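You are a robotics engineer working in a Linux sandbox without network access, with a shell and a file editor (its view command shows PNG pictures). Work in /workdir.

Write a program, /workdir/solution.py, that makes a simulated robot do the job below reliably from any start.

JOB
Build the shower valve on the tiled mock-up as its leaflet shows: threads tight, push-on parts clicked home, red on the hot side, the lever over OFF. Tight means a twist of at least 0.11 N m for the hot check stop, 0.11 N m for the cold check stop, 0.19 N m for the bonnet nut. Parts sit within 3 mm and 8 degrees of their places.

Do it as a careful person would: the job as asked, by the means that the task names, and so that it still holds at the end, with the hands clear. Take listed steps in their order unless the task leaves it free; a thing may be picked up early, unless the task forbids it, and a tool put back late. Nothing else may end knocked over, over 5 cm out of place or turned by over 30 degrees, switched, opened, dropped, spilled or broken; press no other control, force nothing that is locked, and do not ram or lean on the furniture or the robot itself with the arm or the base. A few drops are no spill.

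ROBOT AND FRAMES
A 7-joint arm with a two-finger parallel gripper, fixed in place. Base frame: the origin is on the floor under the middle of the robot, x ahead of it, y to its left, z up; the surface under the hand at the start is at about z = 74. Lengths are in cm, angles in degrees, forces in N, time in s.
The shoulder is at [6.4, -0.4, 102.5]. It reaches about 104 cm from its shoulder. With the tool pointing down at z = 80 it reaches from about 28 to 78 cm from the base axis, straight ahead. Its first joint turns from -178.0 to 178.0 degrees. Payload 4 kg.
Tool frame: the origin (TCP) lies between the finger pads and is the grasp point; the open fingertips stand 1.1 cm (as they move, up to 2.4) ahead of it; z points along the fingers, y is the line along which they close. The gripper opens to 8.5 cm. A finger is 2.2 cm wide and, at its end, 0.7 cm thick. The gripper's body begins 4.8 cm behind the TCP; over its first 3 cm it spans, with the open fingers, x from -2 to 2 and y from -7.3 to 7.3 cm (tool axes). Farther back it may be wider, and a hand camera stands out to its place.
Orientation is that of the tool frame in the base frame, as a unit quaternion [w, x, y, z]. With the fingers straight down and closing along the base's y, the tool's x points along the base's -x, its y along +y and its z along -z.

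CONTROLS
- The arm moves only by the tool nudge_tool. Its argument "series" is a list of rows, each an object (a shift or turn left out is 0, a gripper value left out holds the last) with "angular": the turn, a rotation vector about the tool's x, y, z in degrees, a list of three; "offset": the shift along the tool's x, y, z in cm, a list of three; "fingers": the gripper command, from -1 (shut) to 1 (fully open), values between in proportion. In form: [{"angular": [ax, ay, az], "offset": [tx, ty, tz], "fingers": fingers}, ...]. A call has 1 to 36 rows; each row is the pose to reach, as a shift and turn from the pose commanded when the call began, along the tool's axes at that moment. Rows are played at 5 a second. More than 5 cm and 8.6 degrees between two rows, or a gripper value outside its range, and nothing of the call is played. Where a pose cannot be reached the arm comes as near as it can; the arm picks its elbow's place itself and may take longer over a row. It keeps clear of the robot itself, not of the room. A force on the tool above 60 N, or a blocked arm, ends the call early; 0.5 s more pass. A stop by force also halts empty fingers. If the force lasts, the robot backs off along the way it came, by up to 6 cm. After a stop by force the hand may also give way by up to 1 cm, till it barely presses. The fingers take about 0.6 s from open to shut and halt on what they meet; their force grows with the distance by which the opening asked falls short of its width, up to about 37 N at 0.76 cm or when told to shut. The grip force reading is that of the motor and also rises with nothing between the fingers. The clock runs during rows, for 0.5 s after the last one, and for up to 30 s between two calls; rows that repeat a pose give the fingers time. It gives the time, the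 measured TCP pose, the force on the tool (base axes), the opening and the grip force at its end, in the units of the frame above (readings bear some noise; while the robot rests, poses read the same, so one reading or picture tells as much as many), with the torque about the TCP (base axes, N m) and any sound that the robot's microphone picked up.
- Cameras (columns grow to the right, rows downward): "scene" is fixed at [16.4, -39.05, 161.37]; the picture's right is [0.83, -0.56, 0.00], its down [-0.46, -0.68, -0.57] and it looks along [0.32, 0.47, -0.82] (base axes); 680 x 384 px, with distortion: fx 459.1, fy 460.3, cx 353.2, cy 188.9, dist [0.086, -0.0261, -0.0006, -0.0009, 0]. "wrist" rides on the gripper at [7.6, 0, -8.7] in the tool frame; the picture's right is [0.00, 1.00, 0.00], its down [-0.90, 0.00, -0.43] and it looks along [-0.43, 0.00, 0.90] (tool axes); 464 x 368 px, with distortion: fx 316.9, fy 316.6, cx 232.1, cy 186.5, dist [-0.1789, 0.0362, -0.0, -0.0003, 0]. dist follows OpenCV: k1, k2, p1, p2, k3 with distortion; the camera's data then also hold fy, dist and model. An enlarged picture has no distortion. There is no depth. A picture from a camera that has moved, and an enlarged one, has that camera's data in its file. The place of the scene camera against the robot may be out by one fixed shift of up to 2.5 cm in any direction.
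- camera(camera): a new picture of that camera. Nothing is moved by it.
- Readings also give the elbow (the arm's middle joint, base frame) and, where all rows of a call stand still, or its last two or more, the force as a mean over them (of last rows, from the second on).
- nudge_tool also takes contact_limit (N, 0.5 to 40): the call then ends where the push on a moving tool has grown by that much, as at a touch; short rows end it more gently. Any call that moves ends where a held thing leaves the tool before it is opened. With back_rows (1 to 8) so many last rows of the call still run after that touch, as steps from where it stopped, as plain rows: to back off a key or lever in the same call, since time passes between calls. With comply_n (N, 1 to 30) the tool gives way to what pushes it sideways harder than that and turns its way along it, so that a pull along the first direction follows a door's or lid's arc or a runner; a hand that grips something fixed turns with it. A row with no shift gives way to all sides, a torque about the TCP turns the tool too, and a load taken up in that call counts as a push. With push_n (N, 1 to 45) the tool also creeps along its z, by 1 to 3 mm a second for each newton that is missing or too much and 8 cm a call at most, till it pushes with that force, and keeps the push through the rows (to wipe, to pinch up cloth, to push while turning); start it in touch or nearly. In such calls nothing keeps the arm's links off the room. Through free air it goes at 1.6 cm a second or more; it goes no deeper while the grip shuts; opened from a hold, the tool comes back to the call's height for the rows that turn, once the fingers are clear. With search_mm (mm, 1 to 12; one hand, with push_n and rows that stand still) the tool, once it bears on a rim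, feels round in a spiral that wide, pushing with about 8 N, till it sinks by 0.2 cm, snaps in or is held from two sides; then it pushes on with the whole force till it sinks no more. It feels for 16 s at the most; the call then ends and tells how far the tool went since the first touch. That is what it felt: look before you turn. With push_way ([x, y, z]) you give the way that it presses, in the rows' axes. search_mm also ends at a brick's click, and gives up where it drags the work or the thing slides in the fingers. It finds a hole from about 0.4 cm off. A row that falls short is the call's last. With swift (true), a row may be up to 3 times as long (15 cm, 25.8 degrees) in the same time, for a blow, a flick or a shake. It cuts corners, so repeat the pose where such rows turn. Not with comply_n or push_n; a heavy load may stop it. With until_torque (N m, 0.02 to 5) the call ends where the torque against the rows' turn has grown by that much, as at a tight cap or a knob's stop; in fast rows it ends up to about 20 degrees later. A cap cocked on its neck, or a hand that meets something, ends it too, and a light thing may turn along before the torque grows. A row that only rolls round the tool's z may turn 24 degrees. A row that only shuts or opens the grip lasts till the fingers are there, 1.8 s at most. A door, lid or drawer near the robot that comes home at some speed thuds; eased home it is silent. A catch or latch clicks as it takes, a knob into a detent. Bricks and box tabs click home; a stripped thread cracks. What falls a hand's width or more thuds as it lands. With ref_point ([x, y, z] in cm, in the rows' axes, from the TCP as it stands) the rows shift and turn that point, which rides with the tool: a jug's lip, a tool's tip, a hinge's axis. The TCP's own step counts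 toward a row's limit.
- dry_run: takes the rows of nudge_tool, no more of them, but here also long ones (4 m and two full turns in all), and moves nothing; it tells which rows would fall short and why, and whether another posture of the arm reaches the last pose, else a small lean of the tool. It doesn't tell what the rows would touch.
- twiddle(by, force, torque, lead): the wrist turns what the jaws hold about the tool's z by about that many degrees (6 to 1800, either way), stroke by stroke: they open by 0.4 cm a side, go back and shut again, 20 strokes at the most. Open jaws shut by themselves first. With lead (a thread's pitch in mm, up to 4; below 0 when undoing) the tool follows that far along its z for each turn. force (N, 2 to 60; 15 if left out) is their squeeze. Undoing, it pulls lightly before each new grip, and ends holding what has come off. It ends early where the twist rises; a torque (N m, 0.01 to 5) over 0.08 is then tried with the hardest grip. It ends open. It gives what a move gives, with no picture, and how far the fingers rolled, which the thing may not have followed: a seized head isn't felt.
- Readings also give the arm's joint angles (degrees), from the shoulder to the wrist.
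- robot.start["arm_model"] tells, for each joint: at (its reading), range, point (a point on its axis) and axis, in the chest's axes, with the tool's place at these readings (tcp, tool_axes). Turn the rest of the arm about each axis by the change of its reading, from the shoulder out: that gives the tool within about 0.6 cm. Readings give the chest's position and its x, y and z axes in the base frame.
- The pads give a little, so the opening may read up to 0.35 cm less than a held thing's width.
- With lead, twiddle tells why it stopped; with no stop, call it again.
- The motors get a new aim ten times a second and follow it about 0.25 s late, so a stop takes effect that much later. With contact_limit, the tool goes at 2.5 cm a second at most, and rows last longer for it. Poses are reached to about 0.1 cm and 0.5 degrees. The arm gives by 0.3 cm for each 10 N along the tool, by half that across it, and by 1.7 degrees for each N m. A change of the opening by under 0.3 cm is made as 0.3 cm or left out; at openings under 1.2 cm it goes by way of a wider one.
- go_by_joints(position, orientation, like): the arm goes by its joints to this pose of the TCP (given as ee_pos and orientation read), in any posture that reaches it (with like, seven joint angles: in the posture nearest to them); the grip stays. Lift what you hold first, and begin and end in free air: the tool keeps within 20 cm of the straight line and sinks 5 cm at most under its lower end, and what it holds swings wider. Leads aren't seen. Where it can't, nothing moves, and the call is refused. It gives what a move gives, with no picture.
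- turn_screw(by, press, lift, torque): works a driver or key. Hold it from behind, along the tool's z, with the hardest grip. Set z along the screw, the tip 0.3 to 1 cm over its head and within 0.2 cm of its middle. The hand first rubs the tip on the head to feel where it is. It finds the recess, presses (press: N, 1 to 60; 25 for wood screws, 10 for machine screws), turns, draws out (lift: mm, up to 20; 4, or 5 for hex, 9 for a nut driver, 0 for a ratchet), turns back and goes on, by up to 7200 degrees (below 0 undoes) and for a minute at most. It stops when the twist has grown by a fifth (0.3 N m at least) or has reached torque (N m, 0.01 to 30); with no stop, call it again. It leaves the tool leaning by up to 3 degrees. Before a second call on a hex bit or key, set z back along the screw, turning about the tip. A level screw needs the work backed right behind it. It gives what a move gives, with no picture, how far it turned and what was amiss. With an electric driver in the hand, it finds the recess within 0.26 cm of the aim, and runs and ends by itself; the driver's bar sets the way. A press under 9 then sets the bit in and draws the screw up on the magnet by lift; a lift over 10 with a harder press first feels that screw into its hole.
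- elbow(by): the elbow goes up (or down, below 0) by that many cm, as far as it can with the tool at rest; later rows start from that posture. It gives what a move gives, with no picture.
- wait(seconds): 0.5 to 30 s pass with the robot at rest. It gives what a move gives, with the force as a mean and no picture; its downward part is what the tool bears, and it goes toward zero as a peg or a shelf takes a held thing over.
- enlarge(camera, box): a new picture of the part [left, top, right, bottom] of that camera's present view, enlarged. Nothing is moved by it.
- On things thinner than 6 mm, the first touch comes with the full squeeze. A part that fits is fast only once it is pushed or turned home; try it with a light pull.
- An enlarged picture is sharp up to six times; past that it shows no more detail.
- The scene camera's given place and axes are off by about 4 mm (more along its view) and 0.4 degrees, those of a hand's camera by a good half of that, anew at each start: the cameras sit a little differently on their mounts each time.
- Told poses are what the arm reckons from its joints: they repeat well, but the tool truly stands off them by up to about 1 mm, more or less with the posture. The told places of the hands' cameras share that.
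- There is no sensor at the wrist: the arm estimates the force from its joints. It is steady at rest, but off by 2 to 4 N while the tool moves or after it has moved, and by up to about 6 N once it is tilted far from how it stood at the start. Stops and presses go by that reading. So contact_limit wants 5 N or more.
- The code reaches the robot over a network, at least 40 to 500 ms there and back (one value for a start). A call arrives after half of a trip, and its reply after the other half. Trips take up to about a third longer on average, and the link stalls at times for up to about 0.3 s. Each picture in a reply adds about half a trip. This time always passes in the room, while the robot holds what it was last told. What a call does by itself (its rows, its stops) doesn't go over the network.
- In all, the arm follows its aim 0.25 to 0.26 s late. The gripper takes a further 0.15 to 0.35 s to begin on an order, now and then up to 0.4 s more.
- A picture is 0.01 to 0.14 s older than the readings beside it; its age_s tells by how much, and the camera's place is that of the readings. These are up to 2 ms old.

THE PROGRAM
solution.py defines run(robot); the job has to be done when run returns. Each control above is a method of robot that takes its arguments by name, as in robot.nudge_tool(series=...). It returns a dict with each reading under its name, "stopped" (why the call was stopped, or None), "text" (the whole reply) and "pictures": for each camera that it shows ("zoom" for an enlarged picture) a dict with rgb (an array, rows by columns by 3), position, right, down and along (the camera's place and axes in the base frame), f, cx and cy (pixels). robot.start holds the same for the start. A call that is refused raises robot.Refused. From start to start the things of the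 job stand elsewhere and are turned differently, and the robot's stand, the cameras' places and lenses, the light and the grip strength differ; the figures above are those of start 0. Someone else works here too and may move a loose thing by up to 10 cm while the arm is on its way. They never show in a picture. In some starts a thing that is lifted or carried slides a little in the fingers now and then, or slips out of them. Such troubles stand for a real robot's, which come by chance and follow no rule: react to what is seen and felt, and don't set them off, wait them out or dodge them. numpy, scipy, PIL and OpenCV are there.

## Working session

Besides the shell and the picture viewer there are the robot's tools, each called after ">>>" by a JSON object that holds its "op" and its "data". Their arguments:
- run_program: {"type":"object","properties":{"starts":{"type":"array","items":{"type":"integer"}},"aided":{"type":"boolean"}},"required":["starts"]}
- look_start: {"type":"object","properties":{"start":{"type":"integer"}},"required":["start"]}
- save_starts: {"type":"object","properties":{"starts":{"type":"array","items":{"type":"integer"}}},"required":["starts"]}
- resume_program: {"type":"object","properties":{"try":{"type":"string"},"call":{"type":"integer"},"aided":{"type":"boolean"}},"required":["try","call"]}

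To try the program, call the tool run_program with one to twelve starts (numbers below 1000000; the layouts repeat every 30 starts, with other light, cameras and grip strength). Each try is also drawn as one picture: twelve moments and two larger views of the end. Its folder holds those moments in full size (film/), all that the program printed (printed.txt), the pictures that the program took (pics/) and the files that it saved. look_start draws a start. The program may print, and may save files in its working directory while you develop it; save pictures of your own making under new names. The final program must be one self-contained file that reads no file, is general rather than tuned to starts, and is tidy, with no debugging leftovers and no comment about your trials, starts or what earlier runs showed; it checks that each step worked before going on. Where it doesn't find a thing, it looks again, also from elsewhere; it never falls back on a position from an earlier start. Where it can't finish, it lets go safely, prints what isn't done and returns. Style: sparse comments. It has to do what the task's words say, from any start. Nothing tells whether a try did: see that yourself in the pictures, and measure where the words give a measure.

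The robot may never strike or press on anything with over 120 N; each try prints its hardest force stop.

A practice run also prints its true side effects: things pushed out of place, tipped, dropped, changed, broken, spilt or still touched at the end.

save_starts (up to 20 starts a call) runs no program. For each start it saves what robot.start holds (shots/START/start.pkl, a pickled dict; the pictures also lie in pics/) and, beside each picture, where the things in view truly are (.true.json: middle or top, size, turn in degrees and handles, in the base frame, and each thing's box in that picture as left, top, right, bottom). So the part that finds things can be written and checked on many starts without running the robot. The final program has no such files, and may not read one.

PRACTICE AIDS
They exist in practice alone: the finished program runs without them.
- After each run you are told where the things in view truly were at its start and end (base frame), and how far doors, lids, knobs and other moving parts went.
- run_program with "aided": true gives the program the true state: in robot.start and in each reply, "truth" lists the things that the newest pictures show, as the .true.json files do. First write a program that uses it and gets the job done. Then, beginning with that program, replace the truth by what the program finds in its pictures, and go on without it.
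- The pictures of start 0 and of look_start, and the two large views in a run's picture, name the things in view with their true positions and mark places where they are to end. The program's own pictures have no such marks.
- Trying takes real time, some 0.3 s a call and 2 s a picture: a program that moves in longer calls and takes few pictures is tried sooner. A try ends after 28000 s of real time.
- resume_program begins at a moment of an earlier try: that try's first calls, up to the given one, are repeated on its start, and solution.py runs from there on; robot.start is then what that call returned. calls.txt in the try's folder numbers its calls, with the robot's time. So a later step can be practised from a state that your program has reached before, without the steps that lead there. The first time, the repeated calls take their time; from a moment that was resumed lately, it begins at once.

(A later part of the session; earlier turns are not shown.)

```bash
cd /workdir; for s in 60 75 76 77 78 95; do echo "-- $s"; grep "^# DBG \(spoiled\|short\|searched\)" runs/028_start$s/trace.txt | sed 's/# DBG //; s/  */ /g' | awk '/^spoiled/{printf "\n%s %s:", $(NF-5), $NF; next} {printf " %s", $0}' | grep -E "search|[ -]0\.[2-9]" | cut -c1-170; done; sed -n '/== trim/,/== handle/p' runs/028_start95/trace.txt | grep "^[#*]" | sed 's/others \[.*\] |/|/' | cut -c1-215
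```

```text
-- 60
-- 75
check 15: short [0. 0.01 0.94]  searched [-0.01 -0.07 0.23] 
check 19: short [-0.01 0.03 1.33]  searched [-0.17 0.21 0.72]  short [ 0.02 0.03 -0.06] 
spline -13: short [ 0.06 -0.01 1.03]  searched [ 0.02 -0.04 0.51]  short [ 0. -0.09 1.62]  searched [0.13 0.16 0.18] 
-- 76
cartridge 0: short [-0.03 -0. 1.31]  searched [ 0.05 -0.58 -0.68]  short [0.06 0.01 0.04] 
[ -12: short [0.01 0.08 1.22]  searched [-0.05 0.52 -0.25]  short [0.03 0.07 0.04] 
-- 77
-- 78
mixer 20: short [-0.07 0.06 1.08]  searched [-0.73 -0.12 -0.34]  short [ 0.01 -0.03 0.09] 
handle -10: short [0. 0. 1.79]  searched [0.09 0.19 0.42]  short [ 0.03 -0.03 0.11] 
[ 0: short [-0.66 -0.56 3.49]  searched [-1.23 -1.28 2.76]  short [ 0.07 -0. 0.03] 
cap 0: short [ 0.1 -0.05 0.22] 
-- 95
check 17: short [ 0.02 -0.07 0.92]  searched [-0.13 -0.17 0.09] 
handle -10: short [ 0. -0.11 0.21] 
index 0: short [0.1 0.02 0.22] 
# DBG == trim plate 936.3
* first trim plate 0.68/76.5 at [46.19 18.79 75.65] tip 0 yaw 18 | true ([46.3, 18.8, 75.6], 108.0, 0)
* inspect trim plate 0.61/134.0 at [46.19 18.79 75.65] tip 0 yaw 18 | true ([46.3, 18.8, 75.6], 108.0, 0)
# DBG soundness 0.6
* hover trim plate 0.61/188.0 at [46.2  18.81 75.65] tip 0 yaw 18 | true ([46.3, 18.8, 75.6], 108.0, 0)
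# DBG spoiled trim plate [0.15 0.   0.35] -12
* held trim plate 0.52/37.9 d [0.06 0.   0.32] w [-0.1 -8.5 -1.5] 0.52/39.7 d [-0.01  0.01  0.4 ] w [-0.3 -7.4 -2.1] 0.66/57.5 d [0.09 0.01 0.34] w [ -0.2 -11.8   0. ] at [64.99  3.16 88.79] | true ([65.0, 3.1, 88.7
* held trim plate 0.61/50.6 d [ 0.   -0.    0.01] w [-0.   0.1 -0. ] 0.61/50.8 d [ 0.   -0.    0.01] w [0. 0. 0.] 0.62/51.5 d [-0.   -0.    0.02] w [-0.   0.1  0.2] at [64.97  3.03 89.13] | true ([65.0, 2.9, 89.1], 
# DBG short [ 0.12  0.04 -0.  ] 
* twist trim plate 0.67/63.9 at [65.11  3.05 81.45] tip 0 yaw -180 | true ([65.2, 3.0, 81.4], -90.0, 0)
# DBG touch -0.13
# DBG push 10 [65.09, 3.11, 83.32] [0.3, -0.6, 10.9] 
# DBG push 20 [65.14, 3.15, 83.14] [0.8, -0.2, 18.5] 
# DBG foot -0.26
# trim plate: it did not go home
* first trim plate 0.68/65.9 at [65.11  3.1  81.44] tip 0 yaw -179 | true ([65.2, 3.0, 81.4], -90.0, 0)
* inspect trim plate 0.68/134.1 at [65.12  3.07 81.48] tip 0 yaw -179 | true ([65.2, 3.0, 81.4], -90.0, 0)
# DBG soundness 0.66
* twist trim plate 0.68/65.8 at [65.12  3.06 81.45] tip 0 yaw -180 | true ([65.2, 3.0, 81.4], -90.0, 0)
# DBG touch -0.11
# DBG push 10 [64.99, 2.96, 83.25] [2.8, -1.7, 10.6] 
# DBG push 20 [65.06, 2.96, 83.11] [1.4, -1.1, 17.5] 
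# DBG foot -0.29
# trim plate: it did not go home
* first trim plate 0.69/66.7 at [65.09  3.06 81.43] tip 1 yaw -179 | true ([65.2, 3.0, 81.4], -90.0, 0)
* inspect trim plate 0.70/139.5 at [65.12  3.03 81.45] tip 0 yaw -179 | true ([65.2, 3.0, 81.4], -90.0, 0)
# DBG soundness 0.68
* hover trim plate 0.69/192.2 at [65.12  3.03 81.45] tip 0 yaw -179 | true ([65.2, 3.0, 81.4], -90.0, 0)
* held trim plate 0.57/44.5 d [-0.07  0.01  0.02] w [ 0.   0.2 -0.3] 0.57/44.2 d [-0.07  0.01  0.02] w [ 0.   0.2 -0.3] 0.58/45.7 d [-0.07  0.01  0.02] w [-0.   0.2 -0.3] at [64.91  3.02 89.07] | true ([64.9, 3.0, 8
# DBG short [ 0.02 -0.01  0.01] 
* twist trim plate 0.67/64.1 at [65.01  3.04 81.45] tip 0 yaw 179 | true ([65.1, 3.0, 81.4], -91.0, 0)
# DBG touch -0.1
# DBG push 10 [65.06, 2.99, 83.35] [0.6, -1.2, 10.3] 
# DBG push 20 [65.05, 3.01, 83.31] [-0.1, -1.6, 20.1] 
# DBG foot -0.09
# DBG == handle spline 1169.2
```

```bash
cd /workdir; ls; wc -l src/*.py solution.py; cat final.sh build.sh; grep -n "def fasten" -A60 src/f_job.py
```

```text
__pycache__
build.sh
dev
final.sh
mont.py
pics
runs
shots
solution.py
src
start0
   127 src/a_geom.py
   249 src/b_parts.py
   168 src/c_view.py
   253 src/cc_find.py
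   268 src/d_arm.py
   246 src/e_site.py
   483 src/f_job.py
  1860 solution.py
  3654 total
#!/bin/bash
cd /workdir; cat src/*.py | grep -v 'DBG' > solution.py; python3 -m py_compile solution.py; wc -l solution.py
#!/bin/bash
cd /workdir; cat src/*.py dev/dbg.py "$@" > solution.py
396:    def fasten(self, kind):
397-        """Screws or presses the seated part home and checks that it is there."""
398-        arm, site = self.arm, self.site
399-        site.built[kind] = site.seat(kind, kind.entry)
400-        del site.loose[kind]
401-        if kind.keyed:
402-            arm.rise(site.top + 3.2)
403-            TAG[0] = "twist " + kind.name  # DBG
404-            seen = match_resting([self.close_view(site.built[kind])], site.built[kind], 0.6)
405-            log_part("twist", kind, seen)  # DBG
406-            if seen.score > GOOD and site.twist(seen) > 4.5:
407-                raise Trouble(f"it is turned by {site.twist(seen):.0f} degrees")
408-        tight = not kind.torque or self.screw(kind, 1500, kind.torque)
409-        foot = self.press(kind, () if kind.torque else (15, 25, 35, 45, 54) if kind.clicks else (10, 20))
410-        home = abs(foot - kind.home) < 0.25
411-        if kind.torque and not (tight and home):
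412-            if foot < kind.entry + 0.4:
413-                self.screw(kind, -1200, 2 * kind.torque)
414-            raise Trouble("it did not come tight at its place")
415-        if not home or kind.clicks and "snap" not in arm.sounds:
416-            raise Trouble("it did not go home")
417-        site.built[kind] = site.seat(kind, kind.home)
418-
419-    def back_off(self):
420-        arm = self.arm
421-        arm.p, arm.R = arm.measured()
422-        try:
423-            if arm.load is None and arm.reply["grip_force"] > 5 and arm.width > 0.5:
424-                arm.fingers(arm.width + 1)
425-            if self.reach.room(arm.p + 4 * UP, arm.R) > 0:
426-                arm.rise(arm.p[2] + 4)
427-        except Trouble as trouble:
428-            print(f"backing off: {trouble}")
429-
430-    def install(self, kind):
431-        arm, site, near, tries_on_seat = self.arm, self.site, self.site.middle, 0
432-        for _ in range(14):
433-            try:
434-                if arm.load is not None:
435-                    self.set_down(UPRIGHT)
436-                part = self.locate(kind, near)
437-                if tries_on_seat > 1 or not site.seats(part):
438-                    rest, tries_on_seat = self.pick(part), 0
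439-                    if rest or not self.set_in():
440-                        self.set_down(rest or UPRIGHT)
441-                        continue
442-                tries_on_seat += 1
443-                return self.fasten(kind)
444-            except Trouble as trouble:
445-                print(f"{kind.name}: {trouble}")
446-                near = arm.measured()[0]
447-                if kind in site.built:
448-                    site.loose[kind] = site.built.pop(kind)
449-                self.back_off()
450-        raise GiveUp(f"the {kind.name} would not go in")
451-
452-    def withdraw(self):
453-        """Puts down what is still held and takes the hand away from the work."""
454-        arm = self.arm
455-        for _ in range(2):
456-            try:
```

```bash
cd /workdir; cat src/f_job.py
```

```text
# ---------------------------------------------------------------- the job

SEARCH_ORDER = [PLATE, CARTRIDGE, NUT, RING, HOT_STOP, COLD_STOP, CAP, LEVER, SLEEVE, SPLINE]
# Where the camera looks, in the mock-up's axes; for the labels also from how far, and the hand's roll and tilt.
LABEL_VIEWS = [(0, 0, 26, 90, 0), (1, 9, 15, 90, 0), (1, -9, 15, 90, 0), (-4, -14, 36, 0, 20),
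               (0, 0, 24, 0, 0), (-4, 14, 36, 0, 20), (1, 9, 15, -90, 0), (1, -9, 15, -90, 0)]
SURVEY = [(8, -30), (-22, -30), (-22, -2), (-20, 26), (10, 26), (8, -3)]
WIDER_SURVEY = [(-8, 34), (-8, 10), (-32, 12), (-32, -16), (-8, -18), (-8, -46), (20, -40), (16, -14), (18, 14), (22, 36)]
GOOD = 0.33  # the score of a fit
FAINT, SURE = 0.2, 0.44  # its soundness


class Job:
    def __init__(self, robot):
        self.robot, self.arm = robot, Arm(robot)
        self.reach = self.arm.reach
        self.site = None
        self.checked, self.missed, self.failed = [], [], []

    def go(self, p, R, margin=2.0):
        held = self.arm.load and self.arm.load.kind
        self.arm.travel(p, R, self.site.blocks(held), margin)

    def open_to(self, width):
        """Sets the empty fingers, after rising as far as their sweep needs."""
        arm = self.arm
        if abs(arm.width - width) > 0.3:
            sweep = np.vstack([hand_balls(w) for w in np.linspace(arm.width, width, 7)])
            arm.rise(arm.p[2] + lift_needed(moved(sweep, arm.p, arm.R), self.site.blocks(), 0.4))
            arm.fingers(width)

    def view_from(self, pose, target=None, size=None):
        self.open_to(8.5)
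        self.go(*pose)
        return self.arm.look(self.site, target, size)

    def close_view(self, part, along=None):
        span = part.kind.span
        return self.view_from(vantage(self.reach, self.site, part.middle, max(20, 1.7 * span), along), part.middle, span + 5)

    def overview(self, target):
        pose = camera_pose(target, 42, self.site.yaw, LENS_TILT)
        if strain(self.reach, *pose, hand_balls(8.5), self.site.blocks(), 3) > 2:
            pose = vantage(self.reach, self.site, target, 38)
        return self.view_from(pose)

    # -------- finding things

    def find_mockup(self):
        arm, scene = self.arm, View(self.robot.start["pictures"]["scene"])
        arm.rise(103)
        score, middle, yaw = spot_mockup(scene)
        aims = [middle] * int(score > 0.5) + [at_height(self.reach.shoulder + 58 * heading(a), TILE) for a in (0, -45, 45)]
        for aim in aims:
            try:
                arm.travel(*camera_pose(aim, 34, self.reach.azimuth(aim) + 90, 0), Site(aim, 0).mockup)
                score, middle, yaw = spot_mockup(arm.look(None))
                if score > 0.6:
                    return self.calibrate(middle, yaw)
            except Trouble as trouble:
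                print(f"looking for the mock-up: {trouble}")
        raise GiveUp("the mock-up was not found")

    def calibrate(self, middle, yaw):
        arm, self.site = self.arm, Site(middle, yaw)
        TAG[0] = "calib"  # DBG
        views = [self.view_from(camera_pose(self.site.at(u, v, TILE), distance, yaw + roll, tilt))
                 for u, v, distance, roll, tilt in LABEL_VIEWS]
        middle, yaw, arm.shift, arm.error = fit_mockup(views, middle, yaw)
        pickle.dump((middle, yaw, arm.shift, arm.error), open("mock.pkl", "wb"))  # DBG
        self.site = Site(middle, yaw)
        spots = np.array([self.site.at(u, v, TILE) for u in (-6, 6) for v in (-6, -3, 3, 6)])
        self.site.tile = np.median([sample(view.log, view.project(spots)) for view in views[3:6]], axis=(0, 1))

    def candidates(self, view, kind, rests, levels):
        found = [part for level in levels for rest in rests
                 for part in sightings(view, kind, rest, level, self.site.open_at(level, kind))]
        return [part for part in found if not self.ruled_out(part, view)]

    def all_candidates(self, view, kind, levels):
        found = self.candidates(view, kind, kind.rests, levels)
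        if kind is PLATE and all(part.score < 1.5 * GOOD for part in found):
            found += leaning_plates(view)
        return found

    def ruled_out(self, part, view):
        """Whether that place has been looked at already, or another part is known and still seen there."""
        def close(other):
            return np.linalg.norm(other.middle - part.middle) < np.clip(0.7 * (other.kind.radius + part.kind.radius), 1.6, 2.5)

        others = [other for other in self.site.loose.values() if other.kind not in (part.kind, PLATE) and close(other)]
        return any(map(close, self.checked)) or any(
            match_resting([view], other, 0.3, 1).score > 0.6 * min(part.score, 1.3 * GOOD) for other in others)

    def survey(self):
        """Looks over the bench for the leaflet and the parts, and closer at those that are not plain to see."""
        site, unsure = self.site, []
        TAG[0] = "survey"  # DBG
        views = [self.overview(site.at(u, v)) for u, v in SURVEY]
        site.leaflet = find_leaflet(views, site.middle, site.yaw)

        def best_place(kind):
            found = [part for view in views for part in self.candidates(view, kind, kind.rests[:1], [BENCH])]
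            return max(found, default=None, key=lambda part: part.score * sum(
                other.score ** 2 for other in found if np.linalg.norm(other.middle - part.middle) < 1))

        for kind in SEARCH_ORDER:
            part = best_place(kind)
            log_part("survey", kind, part)  # DBG
            if part and (part.score > 1.5 * GOOD or part.evidence > 12):
                site.loose[kind] = part
            else:
                unsure.append(kind)
        site.loose.update((kind, part) for kind in unsure if (part := best_place(kind)))
        for kind in unsure:
            try:
                self.locate(kind, site.middle)
            except (GiveUp, Trouble) as trouble:
                print(f"survey: {trouble}")

    def inspect(self, guess):
        """Two close looks at where the part should be; gives it as it lies there, or None."""
        kind, level = guess.kind, min(self.site.levels(), key=lambda z: abs(z - guess.hull[:, 2].min()))
        TAG[0] = "inspect " + kind.name  # DBG
        views = [self.close_view(guess)]

        def turned(part, rests, step):
            return [match_resting(views, kind.resting(rest, part.middle, yaw, level), 1.0, 1)
                    for rest in rests for yaw in range(0, 360, step if rest[0] % 180 or kind.keyed else 360)]

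        found = self.all_candidates(views[0], kind, [level]) + [match_resting(views, guess, 0.6)]
        if level > BENCH or guess.leans:
            found.append(match_free(views, guess, 1, 30))
        part = likeliest(found)
        log_part("first", kind, part, found)  # DBG
        if part.score > 0.6 * GOOD and (kind.span < 8 or part.score < 1.5 * GOOD and kind is not PLATE):
            found += turned(part, kind.rests, 45 if kind.span < 8 else 30)
            part = likeliest(found)
        if part.score < 0.8 * GOOD:
            return None
        views.append(self.close_view(part, part.axis))
        found = [other for other in found if np.linalg.norm(other.middle - part.middle) < 2 and other.score > 0.4 * part.score]
        found = [match_resting(views, other, 0.6, 1) for other in distinct(found)]
        part = likeliest(found)
        if level > BENCH or part.leans or part.score < 1.5 * GOOD:
            found += turned(part, [(tip, 0) for tip in (30, 60, 120, 150) if kind.span < 8], 60)
            leaning = likeliest(match_free(views, other, 2.5, 30) for other in distinct(found)[:3])
            found.append(leaning)  # DBG
            if part.leans or leaning.evidence > 1.15 * part.evidence + 2 and np.abs(leaning.hull - part.hull)[:, 2].max() > 0.4:
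                part = leaning
        log_part("inspect", kind, part, found)  # DBG
        print("DBG soundness", round(soundness(views, part), 2))
        plain = part.score > GOOD * (1.2 if part.leans else 1) or part.evidence > 25
        return replace(part, views=tuple(views)) if plain and part.hull[:, 2].min() > BENCH - 0.8 else None

    def misses(self, part):
        return sum(other.kind is part.kind and np.linalg.norm(other.middle - part.middle) < 3 for other in self.missed)

    def belief(self, part):
        """How far a fit is believed; each failed try at taking it there counts against it."""
        return soundness(part.views, part) - 0.06 * self.misses(part)

    def locate(self, kind, near):
        """Finds the part: where it was last, then round about there, then all over the bench."""
        site, self.checked = self.site, []
        last = site.loose.get(kind)
        part = last and self.inspect(last)
        expected = part and np.linalg.norm(part.middle - last.middle) < 2 and self.misses(part) < 2
        if not (expected or part and self.belief(part) > SURE):
            site.loose.pop(kind, None)
            near = at_height(last.middle if last else near, BENCH)
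            aims = [near]
            for places in (SURVEY, WIDER_SURVEY):
                aims += sorted((site.at(u, v) for u, v in places), key=lambda p: np.linalg.norm(p - near))
            part = self.search(kind, aims, [part] if part else [])
        site.loose[kind] = part
        return part

    def search(self, kind, aims, fits):
        """Looks at one place after another; the longer that goes on, the less plain a fit has to be."""
        for count, aim in enumerate(aims):
            try:
                TAG[0] = "search " + kind.name  # DBG
                view = self.overview(aim)
                found = self.all_candidates(view, kind, self.site.levels())
                TAG[0] = "zoom " + kind.name  # DBG
                found = [match_resting([self.arm.look(self.site, guess.middle, kind.span + 5)], guess, 0.6)
                         for guess in distinct(found)[:4] if guess.score > 0.7 * GOOD]
                for guess in distinct(found):
                    log_part("sight", kind, guess)  # DBG
                    if guess.score > 0.9 * GOOD and not self.ruled_out(guess, view):
                        part = self.inspect(guess)
                        if part and self.belief(part) > SURE:
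                            return part
                        fits += [part] if part else []
                        self.checked.append(part or guess)
            except Trouble as trouble:
                print(f"looking for the {kind.name}: {trouble}")
                self.back_off()
            if any(self.belief(part) > SURE - 0.01 * count for part in fits):
                break
        if not any(self.belief(part) > FAINT for part in fits):
            raise GiveUp(f"the {kind.name} was not found")
        return max(fits, key=self.belief)

    # -------- moving parts

    def pick(self, part):
        """Takes the part; tells how it is to be set down first, if it cannot go straight to its seat."""
        arm, kind = self.arm, part.kind
        self.missed.append(part)
        grasp, rest = plan_move(self.reach, self.site, part, self.failed)
        self.failed.append(grasp)
        tips = moved(hand_balls(grasp.opening), grasp.p, grasp.R)[:12, 2].min()
        back = grasp.away * (part.hull[:, 2].max() + 1.2 - tips) / grasp.away[2]
        self.open_to(grasp.opening)
        self.go(grasp.p + back, grasp.R, margin=1.0)
        TAG[0] = "hover " + kind.name  # DBG
        view = arm.look(self.site, part.middle, kind.span + 3)
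        seen = match_resting([view, *part.views], part, 0.3)
        there, nearby = match_resting([view], seen, 0.05, 0), match_resting([view], seen, 1.5)
        log_part("hover", kind, seen, [there, nearby, nearby, replace(nearby, evidence=99)])  # DBG
        moved_on = np.linalg.norm(nearby.middle - seen.middle) > 0.4 and nearby.score > max(there.score + 0.15, GOOD)
        if moved_on or there.score < 0.5 * GOOD + 0.15 * part.score:
            raise Trouble("it is not where it was")
        swing = turn(UP, bearing(seen.axis) - bearing(part.axis) if part.slanted else 0)
        p, R, part = seen.middle + swing @ (grasp.p - part.middle), swing @ grasp.R, seen
        arm.settle(p + back, R)
        if arm.touch(p, step=0.5):
            raise Trouble("the fingers met something on their way down")
        arm.settle(p, R)
        arm.fingers(0)
        if arm.width < 0.5 or rest != AS_HELD and abs(arm.width - grasp.width + 0.05) > 0.35:
            raise Trouble(f"the jaws closed to {arm.width:.1f} cm")
        arm.load, arm.held_width, arm.sounds = grasp.held, arm.width, ""
        if kind.keyed and rest != AS_HELD:
            spin = angle_about(grasp.held.axis, grasp.held.R[:, 0], part.into(p, R).R[:, 0])
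            arm.load = grasp.held.shifted(0, grasp.held.axis * spin)
        del self.site.loose[kind]
        self.missed, self.failed = [], []
        if arm.line(arm.p + UP * 2.5, step=0.8, contact_limit=30):
            self.let_go()
            raise Trouble("it does not lift")
        return rest

    def see_load(self):
        """Measures how the part sits in the fingers; tells whether it has shifted there."""
        arm, held = self.arm, self.arm.load
        TAG[0] = "held " + held.kind.name  # DBG
        view = arm.look(self.site, held.out_of(arm.p, arm.R).middle, held.kind.span + 3.5)
        part, jaws = held.out_of(*view.tool), view.tool[1][:, 1]
        across = unit(np.cross(jaws, part.middle - view.origin))
        frame, spin = np.array([across, jaws, np.cross(across, jaws)]), [part.axis * 10] * held.kind.keyed
        still = match([view], part, frame * [[0.3], [0.1], [0.08]], [jaws * 3] + spin)
        slid = match([view], part, frame * [[1.2], [0.1], [1.2]], [jaws * 3] + spin, starts=4)
        turned = match([view], part, frame * [[1.8], [0.1], [1.5]], [jaws * 35] + spin, starts=5)
        log_held(held, view, still.into(*view.tool), slid.into(*view.tool), turned.into(*view.tool))  # DBG
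        seen = slid if beats(slid, still) or np.linalg.norm(still.middle - part.middle) > 0.25 else still
        seen = turned if beats(turned, seen) else seen
        if seen.score > 0.8 * GOOD or seen.evidence > still.evidence + 10:
            arm.load = seen.into(*view.tool)
        return np.abs(arm.load.hull - held.hull).max() > 0.35

    def foot(self):
        return self.arm.load.out_of(*self.arm.measured()).p

    def lower(self, goal, lift):
        """Brings the held part over the goal and lowers it from there till it touches."""
        p, R = hand_for(self.arm.load, goal)
        self.arm.settle(p + UP * lift, R)
        self.arm.touch(p - UP * 0.25, step=0.3)

    def let_go(self):
        arm = self.arm
        part = self.site.loose[arm.load.kind] = arm.load.out_of(*arm.measured())
        arm.release(arm.held_width + 0.9)
        return part

    def goal(self, rest):
        arm = self.arm
        spots = self.site.free_spots(self.reach, arm.load.kind, arm.p)
        goals = (setting(self.reach, self.site, arm.load, arm.held_width, rest, spots, slack)[1] for slack in (0, 0.35, 0.7))
        return next((goal for goal in goals if goal), None)

    def set_down(self, rest):
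        """Puts the held part on the bench: in this rest if the hand allows it, else in another or just as it is held."""
        arm, kind = self.arm, self.arm.load.kind
        for _ in range(3):
            goal = rest != AS_HELD and (self.goal(rest) or self.goal(UPRIGHT) or self.goal(kind.lying))
            if not goal:
                spot = self.site.free_spots(self.reach, kind, arm.p)[0]
                goal = arm.load.out_of(spot + UP * arm.balls()[:, 2].max(), hand_axes(self.reach.azimuth(spot)))
            p, R = hand_for(arm.load, goal)
            self.go(p + UP * 2, R, margin=1.5)
            if rest == AS_HELD or not self.see_load():
                break
        self.lower(goal, 2)
        self.let_go()
        arm.line(arm.p + UP * (kind.height + 1), step=1.5)

    def bring_over_seat(self, lift):
        """Gives the goal that the part then hangs over; None if it has to be taken anew for that."""
        arm, site, held = self.arm, self.site, self.arm.load
        for _ in range(3):
            goal = self.goal(None)
            if goal is None:
                break
            p, R = hand_for(arm.load, goal)
            p, (u, v) = p + UP * lift, site.place(arm.p)
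            beside = p + heading(site.yaw) * math.copysign(8, u)
            if PLATE not in site.built and max(abs(u), abs(v)) > TILE_HALF and held.kind.span < 4:
                if strain(self.reach, beside, R, arm.balls(), site.blocks()) < 2:
                    self.go(beside, R, margin=1.5)
            self.go(p, R, margin=0.9)
            if not self.see_load():
                break
            if arm.load.axis @ held.axis < 0.994 and held.kind is not PLATE:
                return None
        return goal

    def set_in(self):
        """Sets the held part on its seat and lets go; False, with the part still held, if it does not go in."""
        arm, site, kind = self.arm, self.site, self.arm.load.kind
        entry, clear = TILE + kind.entry, site.top + 1.0
        goal = self.bring_over_seat(clear - entry)
        if goal is None:
            return False
        self.lower(goal, clear - entry)
        print("DBG short", (self.foot() - goal.p).round(2), arm.sounds)
        if self.foot()[2] > entry + 0.3:
            still, down = [{"offset": [0, 0, 0]}] * 3, (-arm.R[2]).tolist()
            arm.call("nudge_tool", series=still, push_n=14, search_mm=4, push_way=down)
            print("DBG searched", (self.foot() - goal.p).round(2), arm.sounds)
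        off = self.foot() - goal.p
        if off[2] < 0.3 and np.linalg.norm(off[:2]) < 0.4 or "snap" in arm.sounds:
            self.let_go()
            return True
        arm.rise(arm.p[2] + clear - self.foot()[2])
        return False

    # -------- making parts fast

    def stand_over(self, kind, opening, tips):
        """The upright hand's pose over the seated part, with its fingertips at this height when at this opening."""
        site = self.site
        p = at_height(site.seat(kind, 0).p, tips + fingertip(opening))
        blocks, now = np.vstack([site.blocks(kind), *site.built[kind].blocks(1)]), hand_angles(self.arm.R)[0]
        yaw = min(now + np.arange(-180, 180, 15),
                  key=lambda a: abs(a - now) / 200 + strain(self.reach, p, hand_axes(a), hand_balls(opening), blocks))
        return p, hand_axes(yaw)

    def hover(self, p, R, opening):
        arm, p = self.arm, at_height(p, self.site.top + 3.2)
        arm.rise(p[2])
        self.go(p, R, margin=0.5)
        if abs(arm.width - opening) > 0.3:
            arm.fingers(opening)
        arm.settle(p, R)

    def screw(self, kind, by, torque):
        """Turns the seated part; tells whether the twist rose to the torque."""
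        arm, width = self.arm, kind.grips[0][2]
        p, R = self.stand_over(kind, width, TILE + kind.entry + kind.floor + 0.3)
        if np.linalg.norm(rotvec(R @ arm.R.T)) > 6 or np.linalg.norm(arm.p - p) > 1.5:
            self.hover(p, R, width + 1.2)
            if arm.touch(p, step=0.5):
                raise Trouble("the fingers met something on their way down")
        arm.settle(p, R)
        for _ in range(3):
            reply = arm.call("twiddle", by=by, lead=math.copysign(1.5, by), torque=torque)
            print("DBG twiddle", round(p[2] - arm.p[2], 2), reply["stopped"], reply["text"].splitlines()[-1][:200])
            if reply["stopped"] or by < 0:
                break
        if arm.width < width + 0.4:
            arm.fingers(width + 0.9)
        arm.rise(self.site.top + 3.2)
        return "rose to the torque" in str(reply["stopped"])

    def press(self, kind, forces):
        """Feels for the seated part with the fingertips and bears on it; gives the height of its foot over the tile."""
        arm, (opening, height) = self.arm, kind.press
        p, R = self.stand_over(kind, opening, TILE + kind.entry + height + 0.6)
        self.hover(p, R, opening)
        above = TILE + height + fingertip(arm.width)
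        arm.touch(at_height(p, above + kind.home - 0.7), step=0.3)
        foot = arm.measured()[0][2] - above
        print("DBG touch", round(foot, 2))
        if forces and kind.home - 0.4 < foot < kind.entry + 0.45:
            foot = arm.push(forces) - above
            print("DBG foot", round(foot, 2))
        arm.rise(self.site.top + 3.2)
        return foot

    def fasten(self, kind):
        """Screws or presses the seated part home and checks that it is there."""
        arm, site = self.arm, self.site
        site.built[kind] = site.seat(kind, kind.entry)
        del site.loose[kind]
        if kind.keyed:
            arm.rise(site.top + 3.2)
            TAG[0] = "twist " + kind.name  # DBG
            seen = match_resting([self.close_view(site.built[kind])], site.built[kind], 0.6)
            log_part("twist", kind, seen)  # DBG
            if seen.score > GOOD and site.twist(seen) > 4.5:
                raise Trouble(f"it is turned by {site.twist(seen):.0f} degrees")
        tight = not kind.torque or self.screw(kind, 1500, kind.torque)
        foot = self.press(kind, () if kind.torque else (15, 25, 35, 45, 54) if kind.clicks else (10, 20))
        home = abs(foot - kind.home) < 0.25
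        if kind.torque and not (tight and home):
            if foot < kind.entry + 0.4:
                self.screw(kind, -1200, 2 * kind.torque)
            raise Trouble("it did not come tight at its place")
        if not home or kind.clicks and "snap" not in arm.sounds:
            raise Trouble("it did not go home")
        site.built[kind] = site.seat(kind, kind.home)

    def back_off(self):
        arm = self.arm
        arm.p, arm.R = arm.measured()
        try:
            if arm.load is None and arm.reply["grip_force"] > 5 and arm.width > 0.5:
                arm.fingers(arm.width + 1)
            if self.reach.room(arm.p + 4 * UP, arm.R) > 0:
                arm.rise(arm.p[2] + 4)
        except Trouble as trouble:
            print(f"backing off: {trouble}")

    def install(self, kind):
        arm, site, near, tries_on_seat = self.arm, self.site, self.site.middle, 0
        for _ in range(14):
            try:
                if arm.load is not None:
                    self.set_down(UPRIGHT)
                part = self.locate(kind, near)
                if tries_on_seat > 1 or not site.seats(part):
                    rest, tries_on_seat = self.pick(part), 0
                    if rest or not self.set_in():
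                        self.set_down(rest or UPRIGHT)
                        continue
                tries_on_seat += 1
                return self.fasten(kind)
            except Trouble as trouble:
                print(f"{kind.name}: {trouble}")
                near = arm.measured()[0]
                if kind in site.built:
                    site.loose[kind] = site.built.pop(kind)
                self.back_off()
        raise GiveUp(f"the {kind.name} would not go in")

    def withdraw(self):
        """Puts down what is still held and takes the hand away from the work."""
        arm = self.arm
        for _ in range(2):
            try:
                if arm.load is not None:
                    self.set_down(UPRIGHT)
                if self.site:
                    p = self.site.at(-18, 0, 104)
                    self.go(p, hand_axes(self.reach.azimuth(p)))
                return
            except Trouble as trouble:
                print(f"withdrawing: {trouble}")
                self.back_off()


def run(robot):
    robot = Spy(robot)  # DBG
    job, to_do = Job(robot), list(STEPS)
    try:
        job.find_mockup()
        job.survey()
        while to_do:
            print("DBG ==", to_do[0].name, job.arm.reply["time_s"])
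            job.install(to_do[0])
            to_do.pop(0)
    except Exception as reason:
        import traceback; print("DBG", traceback.format_exc())  # DBG
        print(f"Stopped: {reason}. Not done: {', '.join(kind.name for kind in to_do)}.")
    else:
        print("The valve is built.")
    job.withdraw()
```

```bash
cd /workdir; cat src/a_geom.py src/b_parts.py
```

```text
"""Builds the shower valve on the tiled mock-up. Lengths in cm, angles in degrees."""
import functools
import itertools
import math
from dataclasses import dataclass, replace

import cv2
import numpy as np
from scipy import ndimage
from scipy.optimize import least_squares
from scipy.spatial.transform import Rotation
from scipy.stats import qmc

UP = np.array([0.0, 0.0, 1.0])
BENCH = 74.0
TILE = BENCH + 5.8
TILE_HALF, SLOT_U, SLOT_V, STUD_V, LABEL_V = 11.0, 3.2, 7.2, 5.5, 9.3
LEAFLET_HALF, LEAFLET_RUN, LEAFLET_RISE = 21.0, 18.6, 26.5
LENS = np.array([7.56, 0.0, -8.75])
LENS_AXES = np.array([[0, 1, 0], [-0.9026, 0, -0.4305], [-0.4305, 0, 0.9026]]).T
LENS_TILT = 25.5


class Trouble(Exception):
    """A step did not work; it may be tried again."""


class Dropped(Trouble):
    """The held part left the fingers."""


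class GiveUp(Exception):
    """The job cannot go on."""


# ---------------------------------------------------------------- geometry

def unit(v):
    v = np.asarray(v, float)
    return v / np.maximum(np.linalg.norm(v, axis=-1, keepdims=True), 1e-9)


def wrap(angle):
    return (angle + 180.0) % 360.0 - 180.0


def heading(angle):
    return np.array([math.cos(math.radians(angle)), math.sin(math.radians(angle)), 0.0])


def bearing(v):
    return math.degrees(math.atan2(v[1], v[0]))


def turn(axis, angle):
    return cv2.Rodrigues(np.asarray(axis, float) * math.radians(angle))[0]


def rotvec(R):
    return Rotation.from_matrix(R).as_rotvec(degrees=True)


def at_height(p, z):
    return np.array([p[0], p[1], z], float)


def hand_axes(yaw, tilt=0.0, bank=0.0):
    """Fingers down; the camera stands toward yaw, the fingers lean that way by tilt and the jaws slope by bank."""
    return np.column_stack([heading(yaw), heading(yaw - 90), -UP]) @ turn([1, 0, 0], bank) @ turn([0, 1, 0], tilt)


def hand_angles(R):
    yaw = bearing(R[:, 1]) + 90
    return yaw, math.degrees(math.atan2(R[:, 2] @ heading(yaw), R[:, 0] @ heading(yaw))), -math.degrees(math.asin(R[2, 1]))


def fingertip(width):
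    """How far the fingertips stand ahead of the TCP at this opening."""
    return 1.1 + 0.925 * (math.sqrt(5.715 ** 2 - (width / 2 - 0.49) ** 2) - 4.304)


def angle_about(axis, a, b):
    return math.degrees(math.atan2(np.cross(a, b) @ axis, a @ b))


class Reach:
    """The arm's postures with the elbow straight up."""

    def __init__(self, start):
        model = start["arm_model"]
        points = np.array(model["point"]) @ np.array(start["chest axes"]) + start["chest position"]
        self.shoulder = at_height(points[0], points[1][2])
        self.upper, self.fore = np.linalg.norm(points[3] - points[1]), np.linalg.norm(points[5] - points[3])
        self.hand = np.linalg.norm(np.subtract(model["tcp"], model["point"][5]))
        self.longest = self.upper + self.fore - 0.8

    def azimuth(self, p):
        return bearing(p - self.shoulder)

    def radius(self, p):
        return math.hypot(*(p - self.shoulder)[:2])

    def joints(self, p, R):
        wrist = p - R[:, 2] * self.hand - self.shoulder
        span = min(max(np.linalg.norm(wrist), 15), self.upper + self.fore - 0.01)
        elbow = math.acos((span ** 2 - self.upper ** 2 - self.fore ** 2) / (2 * self.upper * self.fore))
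        lift = math.atan2(math.hypot(*wrist[:2]), wrist[2]) - math.asin(self.fore * math.sin(elbow) / span)
        out, side = heading(bearing(wrist)), heading(bearing(wrist) + 90)
        forearm = math.sin(lift + elbow) * out + math.cos(lift + elbow) * UP
        hinge = unit(np.cross(forearm, R[:, 2]))
        return np.array([bearing(wrist), math.degrees(lift), 0, math.degrees(elbow),
                         angle_about(-forearm, side, hinge), angle_about(hinge, forearm, R[:, 2]),
                         angle_about(-R[:, 2], hinge, -R[:, 1])])

    def pose(self, q):
        side = heading(q[0] + 90)
        upper, fore = turn(side, q[1]) @ UP, turn(side, q[1] + q[3]) @ UP
        hinge = turn(-fore, q[4]) @ side
        z = turn(hinge, q[5]) @ fore
        y = turn(-z, q[6]) @ -hinge
        return self.shoulder + self.upper * upper + self.fore * fore + self.hand * z, np.column_stack([np.cross(y, z), y, z])

    def room(self, p, R):
        """About how many degrees are left in the most strained joint; below 0 the pose is out of reach."""
        q = self.joints(p, R)
        spare = self.longest - np.linalg.norm(p - R[:, 2] * self.hand - self.shoulder)
        return min(4 * spare, 2 * q[1] - 10, 138 - q[3], 100 - abs(q[4]), 112 - q[5], q[5] - 12, 168 - abs(q[6]))


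# ---------------------------------------------------------------- the parts

class Lathe:
    """A turned body. Its profile runs round its section, outside up, in rows of radius, height and the paint from there on."""

    def __init__(self, profile, p=(0, 0, 0), R=np.eye(3)):
        self.p, self.R = np.array(p, float), R
        self.corners = np.array([row[:2] for row in profile], float)
        self.paints = [row[2] if len(row) > 2 else None for row in profile]
        self.runs = np.roll(self.corners, -1, axis=0) - self.corners
        self.normals = unit(self.runs[:, ::-1] * [1, -1])
        section = np.zeros((500, 1000), np.uint8)
        outlines = [np.int32((self.corners * (side, 1) * 50 + (500, 10)).round()) for side in (1, -1)]
        for outline in outlines:
            cv2.fillPoly(section, [outline], 1)
        self.section = cv2.erode(section, np.ones((5, 5)))[:, 500:] > 0

    def round(self, rh, angles):
        r, h = np.moveaxis(np.asarray(rh), -1, 0)
        return np.stack(np.broadcast_arrays(r * np.cos(angles), r * np.sin(angles), h), -1) @ self.R.T

    def edges(self, eye):
        """Points on the rims that face the eye and on the outline seen from it, each with its piece of the edge."""
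        rows, local = [], (eye - self.p) @ self.R
        for i, corner in enumerate(self.corners):
            if corner[0] > 0:
                angles = np.linspace(0, 2 * np.pi, int(16 + 10 * corner[0] ** 0.7), endpoint=False)
                points = self.round(corner, angles) + self.p
                facing = [(self.round(n, angles) * unit(eye - points)).sum(1) for n in self.normals[[i - 1, i]]]
                pieces = self.round((corner[0] * angles[1], 0), angles + np.pi / 2)
                rows.append(np.hstack([points, pieces])[np.max(facing, axis=0) > 0.04])
        for corner, run, normal in zip(self.corners, self.runs, self.normals):
            lean = (normal @ corner - normal[1] * local[2]) / max(normal[0] * math.hypot(*local[:2]), 1e-6)
            if run[1] > 0.4 and abs(lean) < 0.95:
                for angle in math.atan2(local[1], local[0]) + math.acos(lean) * np.array([1, -1]):
                    shares = np.linspace(0, 1, int(4 + 2.5 * run[1]))[1:-1, None]
                    points = self.round(corner + shares * run, angle) + self.p
                    rows.append(np.hstack([points, np.broadcast_to(self.round(run / len(shares), angle), points.shape)]))
        return np.vstack(rows)

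    def patches(self, eye):
        """Points on the painted faces that the eye looks at, each with its paint's number."""
        rows = [np.zeros((0, 4))]
        for corner, run, normal, paint in zip(self.corners, self.runs, self.normals, self.paints):
            length = np.linalg.norm(run)
            if paint and length > 0.22:
                angles = np.linspace(0, 2 * np.pi, 14, endpoint=False)
                for share in np.linspace(0, 1, int(3 + length))[1:-1] ** (2 if corner[0] == -run[0] else 1):
                    points = self.round(corner + share * run, angles) + self.p
                    facing = (self.round(normal, angles) * unit(eye - points)).sum(1) > 0.4
                    rows.append(np.column_stack([points, np.full(14, list(PAINTS).index(paint))])[facing])
        return np.vstack(rows)

    def skin(self, spacing):
        rings = [corner + share * run for corner, run in zip(self.corners, self.runs)
                 for share in np.arange(0, 1, spacing / np.linalg.norm(run))]
        points = [self.round(ring, np.linspace(0, 2 * np.pi, int(9 + 6 * ring[0] / spacing))) for ring in rings]
        return np.vstack(points) + self.p

    def blocks(self, p, R):
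        axis = R @ self.R[:, 2]
        flat = math.hypot(*axis[:2])
        for corner, run in zip(self.corners, self.runs):
            if run[1] > 0.35:
                radius, middle = corner[0] + max(run[0], 0), p + R @ self.p + axis * (corner[1] + run[1] / 2)
                top = middle[2] + abs(axis[2]) * (run[1] / 2 + 0.1) + flat * radius
                rounding = abs(axis[2]) * radius
                yield block(middle, bearing(axis), flat * (run[1] / 2 + 0.2), radius - rounding, rounding, top)

    def holds(self, points):
        local = (points - self.p) @ self.R
        rows, columns = local[..., 2] * 50 + 10.5, np.hypot(local[..., 0], local[..., 1]) * 50 + 0.5
        return self.section[np.clip(rows, 0, 499).astype(int), np.minimum(columns, 499).astype(int)]


UPRIGHT, LYING, AS_HELD = (0, 0), (90, 0), "as held"


@dataclass(eq=False)
class Kind:
    """A part as built in: z is its axis, x its handle or the way to OFF, and the origin lies under its foot."""
    name: str
    bodies: list
    grips: tuple = ()      # from which height to which the jaws may take it, its width there, and the end they may not pass
    floor: float = 0.0     # the fingertips stay this far over its foot when it is set in
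    entry: float = 0.0     # its foot over the tile when it is set in
    home: float = 0.0      # its foot over the tile at the end
    press: tuple = ()      # the opening and the height with which the fingertips bear on it
    torque: float = 0.0    # for threads, in N m
    clicks: bool = False
    side: float = 0.0      # from the valve's middle toward HOT
    rests: tuple = (UPRIGHT, LYING, (180, 0))  # the ways it can lie, as tipped by and spun by; the usual one first

    def __post_init__(self):
        angles = np.linspace(0, 2 * np.pi, 12, endpoint=False)
        self.hull = np.vstack([b.round(c, angles) + b.p for b in self.bodies for c in b.corners if c[0] > 0])
        self.radius, self.height = self.bodies[0].corners.max(0)
        self.keyed = len(self.bodies) > 1
        self.lying = (90, 90) if self.keyed else LYING
        self.span = 2 * np.linalg.norm(self.hull - UP * self.height / 2, axis=1).max()
        self.skin = np.vstack([body.skin(min(self.span / 12, 0.8)) for body in self.bodies])

    def resting(self, rest, middle, yaw, level):
        """The part in one of its rests on a level top."""
        R = turn(UP, yaw) @ turn([0, 1, 0], rest[0]) @ turn(UP, rest[1])
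        return Part(self, at_height(middle - R[:, 2] * self.height / 2, level - (self.hull @ R[2]).min()), R)


@dataclass(eq=False)
class Part:
    kind: Kind
    p: np.ndarray
    R: np.ndarray
    score: float = 0.0     # how well it agreed with the pictures, up to 1
    evidence: float = 0.0  # the same, summed along its edges
    views: tuple = ()      # the close looks that it was fitted to

    @property
    def axis(self):
        return self.R[:, 2]

    @property
    def middle(self):
        return self.p + self.axis * self.kind.height / 2

    @property
    def hull(self):
        return self.kind.hull @ self.R.T + self.p

    @property
    def skin(self):
        return self.kind.skin @ self.R.T + self.p

    @property
    def slanted(self):
        return abs(self.axis[2]) < 0.995

    @property
    def leans(self):
        """Whether it lies in none of its rests."""
        return all(abs(math.cos(math.radians(tip)) - self.axis[2]) > 1e-6 for tip, _ in self.kind.rests)

    def shifted(self, move, spin):
        R = turn(spin, 1) @ self.R
        return Part(self.kind, self.middle + move - R[:, 2] * self.kind.height / 2, R)

    def squared_to(self, R):
        """A round part spun about its axis so that its y lies along the jaws and its x points away from the hand."""
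        if self.kind.keyed:
            return self
        x = R[:, 2] if abs(R[:, 1] @ self.axis) > 0.9 else unit(np.cross(R[:, 1], self.axis))
        x = x if x @ R[:, 2] > -1e-6 else -x
        return Part(self.kind, self.p, np.column_stack([x, np.cross(self.axis, x), self.axis]))

    def out_of(self, p, R):
        """From the axes of a frame to those that the frame is given in."""
        return replace(self, p=p + R @ self.p, R=R @ self.R)

    def into(self, p, R):
        return self.out_of(-p @ R, R.T)

    def blocks(self, first=0):
        return [row for body in self.kind.bodies[first:] for row in body.blocks(self.p, self.R)]

    def hides(self, points, eye):
        local, steps = (points - self.p) @ self.R, np.arange(0.07, min(self.kind.span + 1, 10), 0.12)
        rays = local[:, None] + steps[:, None] * unit((eye - self.p) @ self.R - local)[:, None]
        return np.any([body.holds(rays).any(1) for body in self.kind.bodies], axis=0)

    def seen_from(self, eye, others=()):
        """Edge points, their pieces of edge, painted points and their paints, less those that it or the others hide."""
        def clear(rows):
            rows = np.vstack(rows)
            points = rows[:, :3] @ self.R.T + self.p
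            free = ~np.any([part.hides(points, eye) for part in (self, *others)], axis=0)
            return points[free], rows[free, 3:]

        bodies, local = self.kind.bodies, (eye - self.p) @ self.R
        edges, pieces = clear([body.edges(local) for body in bodies])
        patches, paints = clear([body.patches(local) for body in bodies])
        return edges, pieces @ self.R.T, patches, paints[:, 0].astype(int)


def check_stop(name, paint, side):
    body = Lathe([(0, 0.9), (0.62, 0.9), (0.62, 0, "brass"), (1.05, 0, "brass"), (1.05, 1.07, paint), (1.06, 1.89, paint),
                  (0.98, 2.01, paint), (0, 2.01)])
    return Kind(name, [body], grips=[(0.6, 1.9, 2.1, 0)], floor=0.5, entry=-0.1, home=-0.6, press=(0, 2.0),
                torque=0.18, side=side)


def dot(paint, y):
    return Lathe([(1.0, 0, paint), (0, 0)], (0, y, 1.95))


# Against the tile, in logarithms: red over green, green over blue, green; then how far each may be off.
PAINTS = {"red": (1.32, 0.19, -0.95, 0.4, 0.3, 0.8), "blue": (-0.26, -0.53, -0.45, 0.3, 0.35, 0.8),
          "orange": (0.88, 0.8, -0.55, 0.2, 0.4, 0.8), "brass": (0.54, 0.92, -0.5, 0.18, 0.4, 0.8),
          "white": (0.22, 0.06, 0.28, 0.13, 0.13, 0.36), "black": (0.25, 0.05, -1.15, 0.22, 0.22, 0.6),
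          "chrome": (0.25, 0.15, -0.2, 0.4, 0.4, 1.2)}
VALVE = Kind("valve body", [Lathe([(0, 0), (2.6, 0), (2.6, 1.8), (2.1, 1.8), (2.1, 3.2), (1.8, 3.2), (1.8, 0.2), (0, 0.2)])],
             home=-2.0)
HOT_STOP = check_stop("hot check stop", "red", STUD_V)
COLD_STOP = check_stop("cold check stop", "blue", -STUD_V)
CARTRIDGE = Kind(
    "mixer cartridge",
    [Lathe([(0, 0, "white"), (1.57, 0, "white"), (1.75, 0.2, "white"), (1.75, 0.73, "black"), (1.75, 0.88, "white"),
            (1.75, 1.93, "black"), (1.75, 2.08, "white"), (1.75, 4.44, "white"), (0.47, 4.5, "brass"),
            (0.45, 8.46, "brass"), (0, 8.46)])],
    grips=[(2.6, 4.4, 3.5, 0), (5.0, 7.2, 0.9, -1)], floor=1.6, entry=0.1, home=-1.8, press=(1.7, 4.5), clicks=True,
    rests=(LYING, UPRIGHT))
NUT = Kind(
    "bonnet nut",
    [Lathe([(2.17, 0), (2.34, 0, "brass"), (2.34, 2.68, "brass"), (1.18, 2.68), (1.18, 2.38, "brass"), (2.17, 2.38)])],
    grips=[(0.6, 2.6, 4.65, 0)], floor=0.6, entry=0.85, home=0.4, press=(2.8, 2.7), torque=0.3)
RING = Kind(
    "scald limit ring",
    [Lathe([(0.54, 0.15), (0.69, 0, "orange"), (1.05, 0, "orange"), (1.05, 1.6, "orange"), (0.69, 1.6), (0.54, 1.45)])],
    grips=[(0.2, 1.5, 2.1, 0)], floor=0.6, entry=2.7, home=2.7, press=(1.3, 1.6), rests=(UPRIGHT, LYING))
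SLEEVE = Kind(
    "chrome sleeve",
    [Lathe([(2.42, 0), (2.62, 0, "chrome"), (2.62, 4.7), (2.44, 5.0, "chrome"), (1.19, 5.0), (1.19, 4.7), (2.42, 4.7)])],
    grips=[(2.2, 4.8, 5.2, 0), (0.2, 2.8, 5.2, 0)], floor=2.0, entry=-0.2, home=-0.2, press=(3.0, 5.0))
PLATE = Kind(
    "trim plate",
    [Lathe([(2.69, 1.4), (7.0, 1.4), (8.2, 0), (8.5, 0), (8.5, 0.8), (6.92, 1.92), (2.93, 1.92), (2.93, 3.3), (2.69, 3.3)]),
     dot("red", -5.0), dot("blue", 5.0)],
    grips=[(2.1, 3.25, 5.85, -1)], floor=2.2, entry=0.0, home=0.0, press=(7.0, 2.0), rests=(UPRIGHT,))
SPLINE = Kind(
    "handle spline",
    [Lathe([(0, 1.6), (0.52, 1.6), (0.52, 0.13), (0.65, 0, "black"), (0.9, 0, "black"), (0.9, 2.05, "black"),
            (0.75, 2.2, "black"), (0, 2.2)])],
    grips=[(0.3, 2.05, 1.8, 0)], floor=0.1, entry=5.2, home=5.1, press=(0, 2.2), clicks=True,
    rests=(LYING, UPRIGHT, (180, 0)))
LEVER = Kind(
    "lever",
    [Lathe([(0.95, 2.2), (0.95, 0, "chrome"), (1.99, 0, "chrome"), (1.99, 3.25), (1.79, 3.6, "chrome"), (0.75, 3.6),
            (0.62, 3.45), (0.62, 2.2)]),
     Lathe([(0, 0), (0.62, 0, "chrome"), (0.62, 6.45), (0, 6.45)], (2.0, 0, 2.8), turn([0, 1, 0], 90))],
    grips=[(0.8, 3.2, 4.0, 0), (0.2, 1.9, 4.0, 1)], floor=0.8, entry=5.15, home=5.0, press=(1.6, 3.6), clicks=True,
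    rests=(UPRIGHT, (180, 0), (90, 80), (90, -80)))
CAP = Kind(
    "index cap",
    [Lathe([(0, 0, "white"), (0.52, 0, "white"), (0.56, 0.68, "white"), (0.98, 0.68), (1.1, 0.8, "white"), (1.1, 1.39),
            (0.98, 1.51, "white"), (0, 1.51)])],
    grips=[(0.7, 1.4, 2.2, 0)], floor=0.8, entry=8.15, home=8.0, press=(0, 1.5), clicks=True,
    rests=(UPRIGHT, (180, 0), (51, 0), LYING))
STEPS = [HOT_STOP, COLD_STOP, CARTRIDGE, NUT, RING, SLEEVE, PLATE, SPLINE, LEVER, CAP]
```

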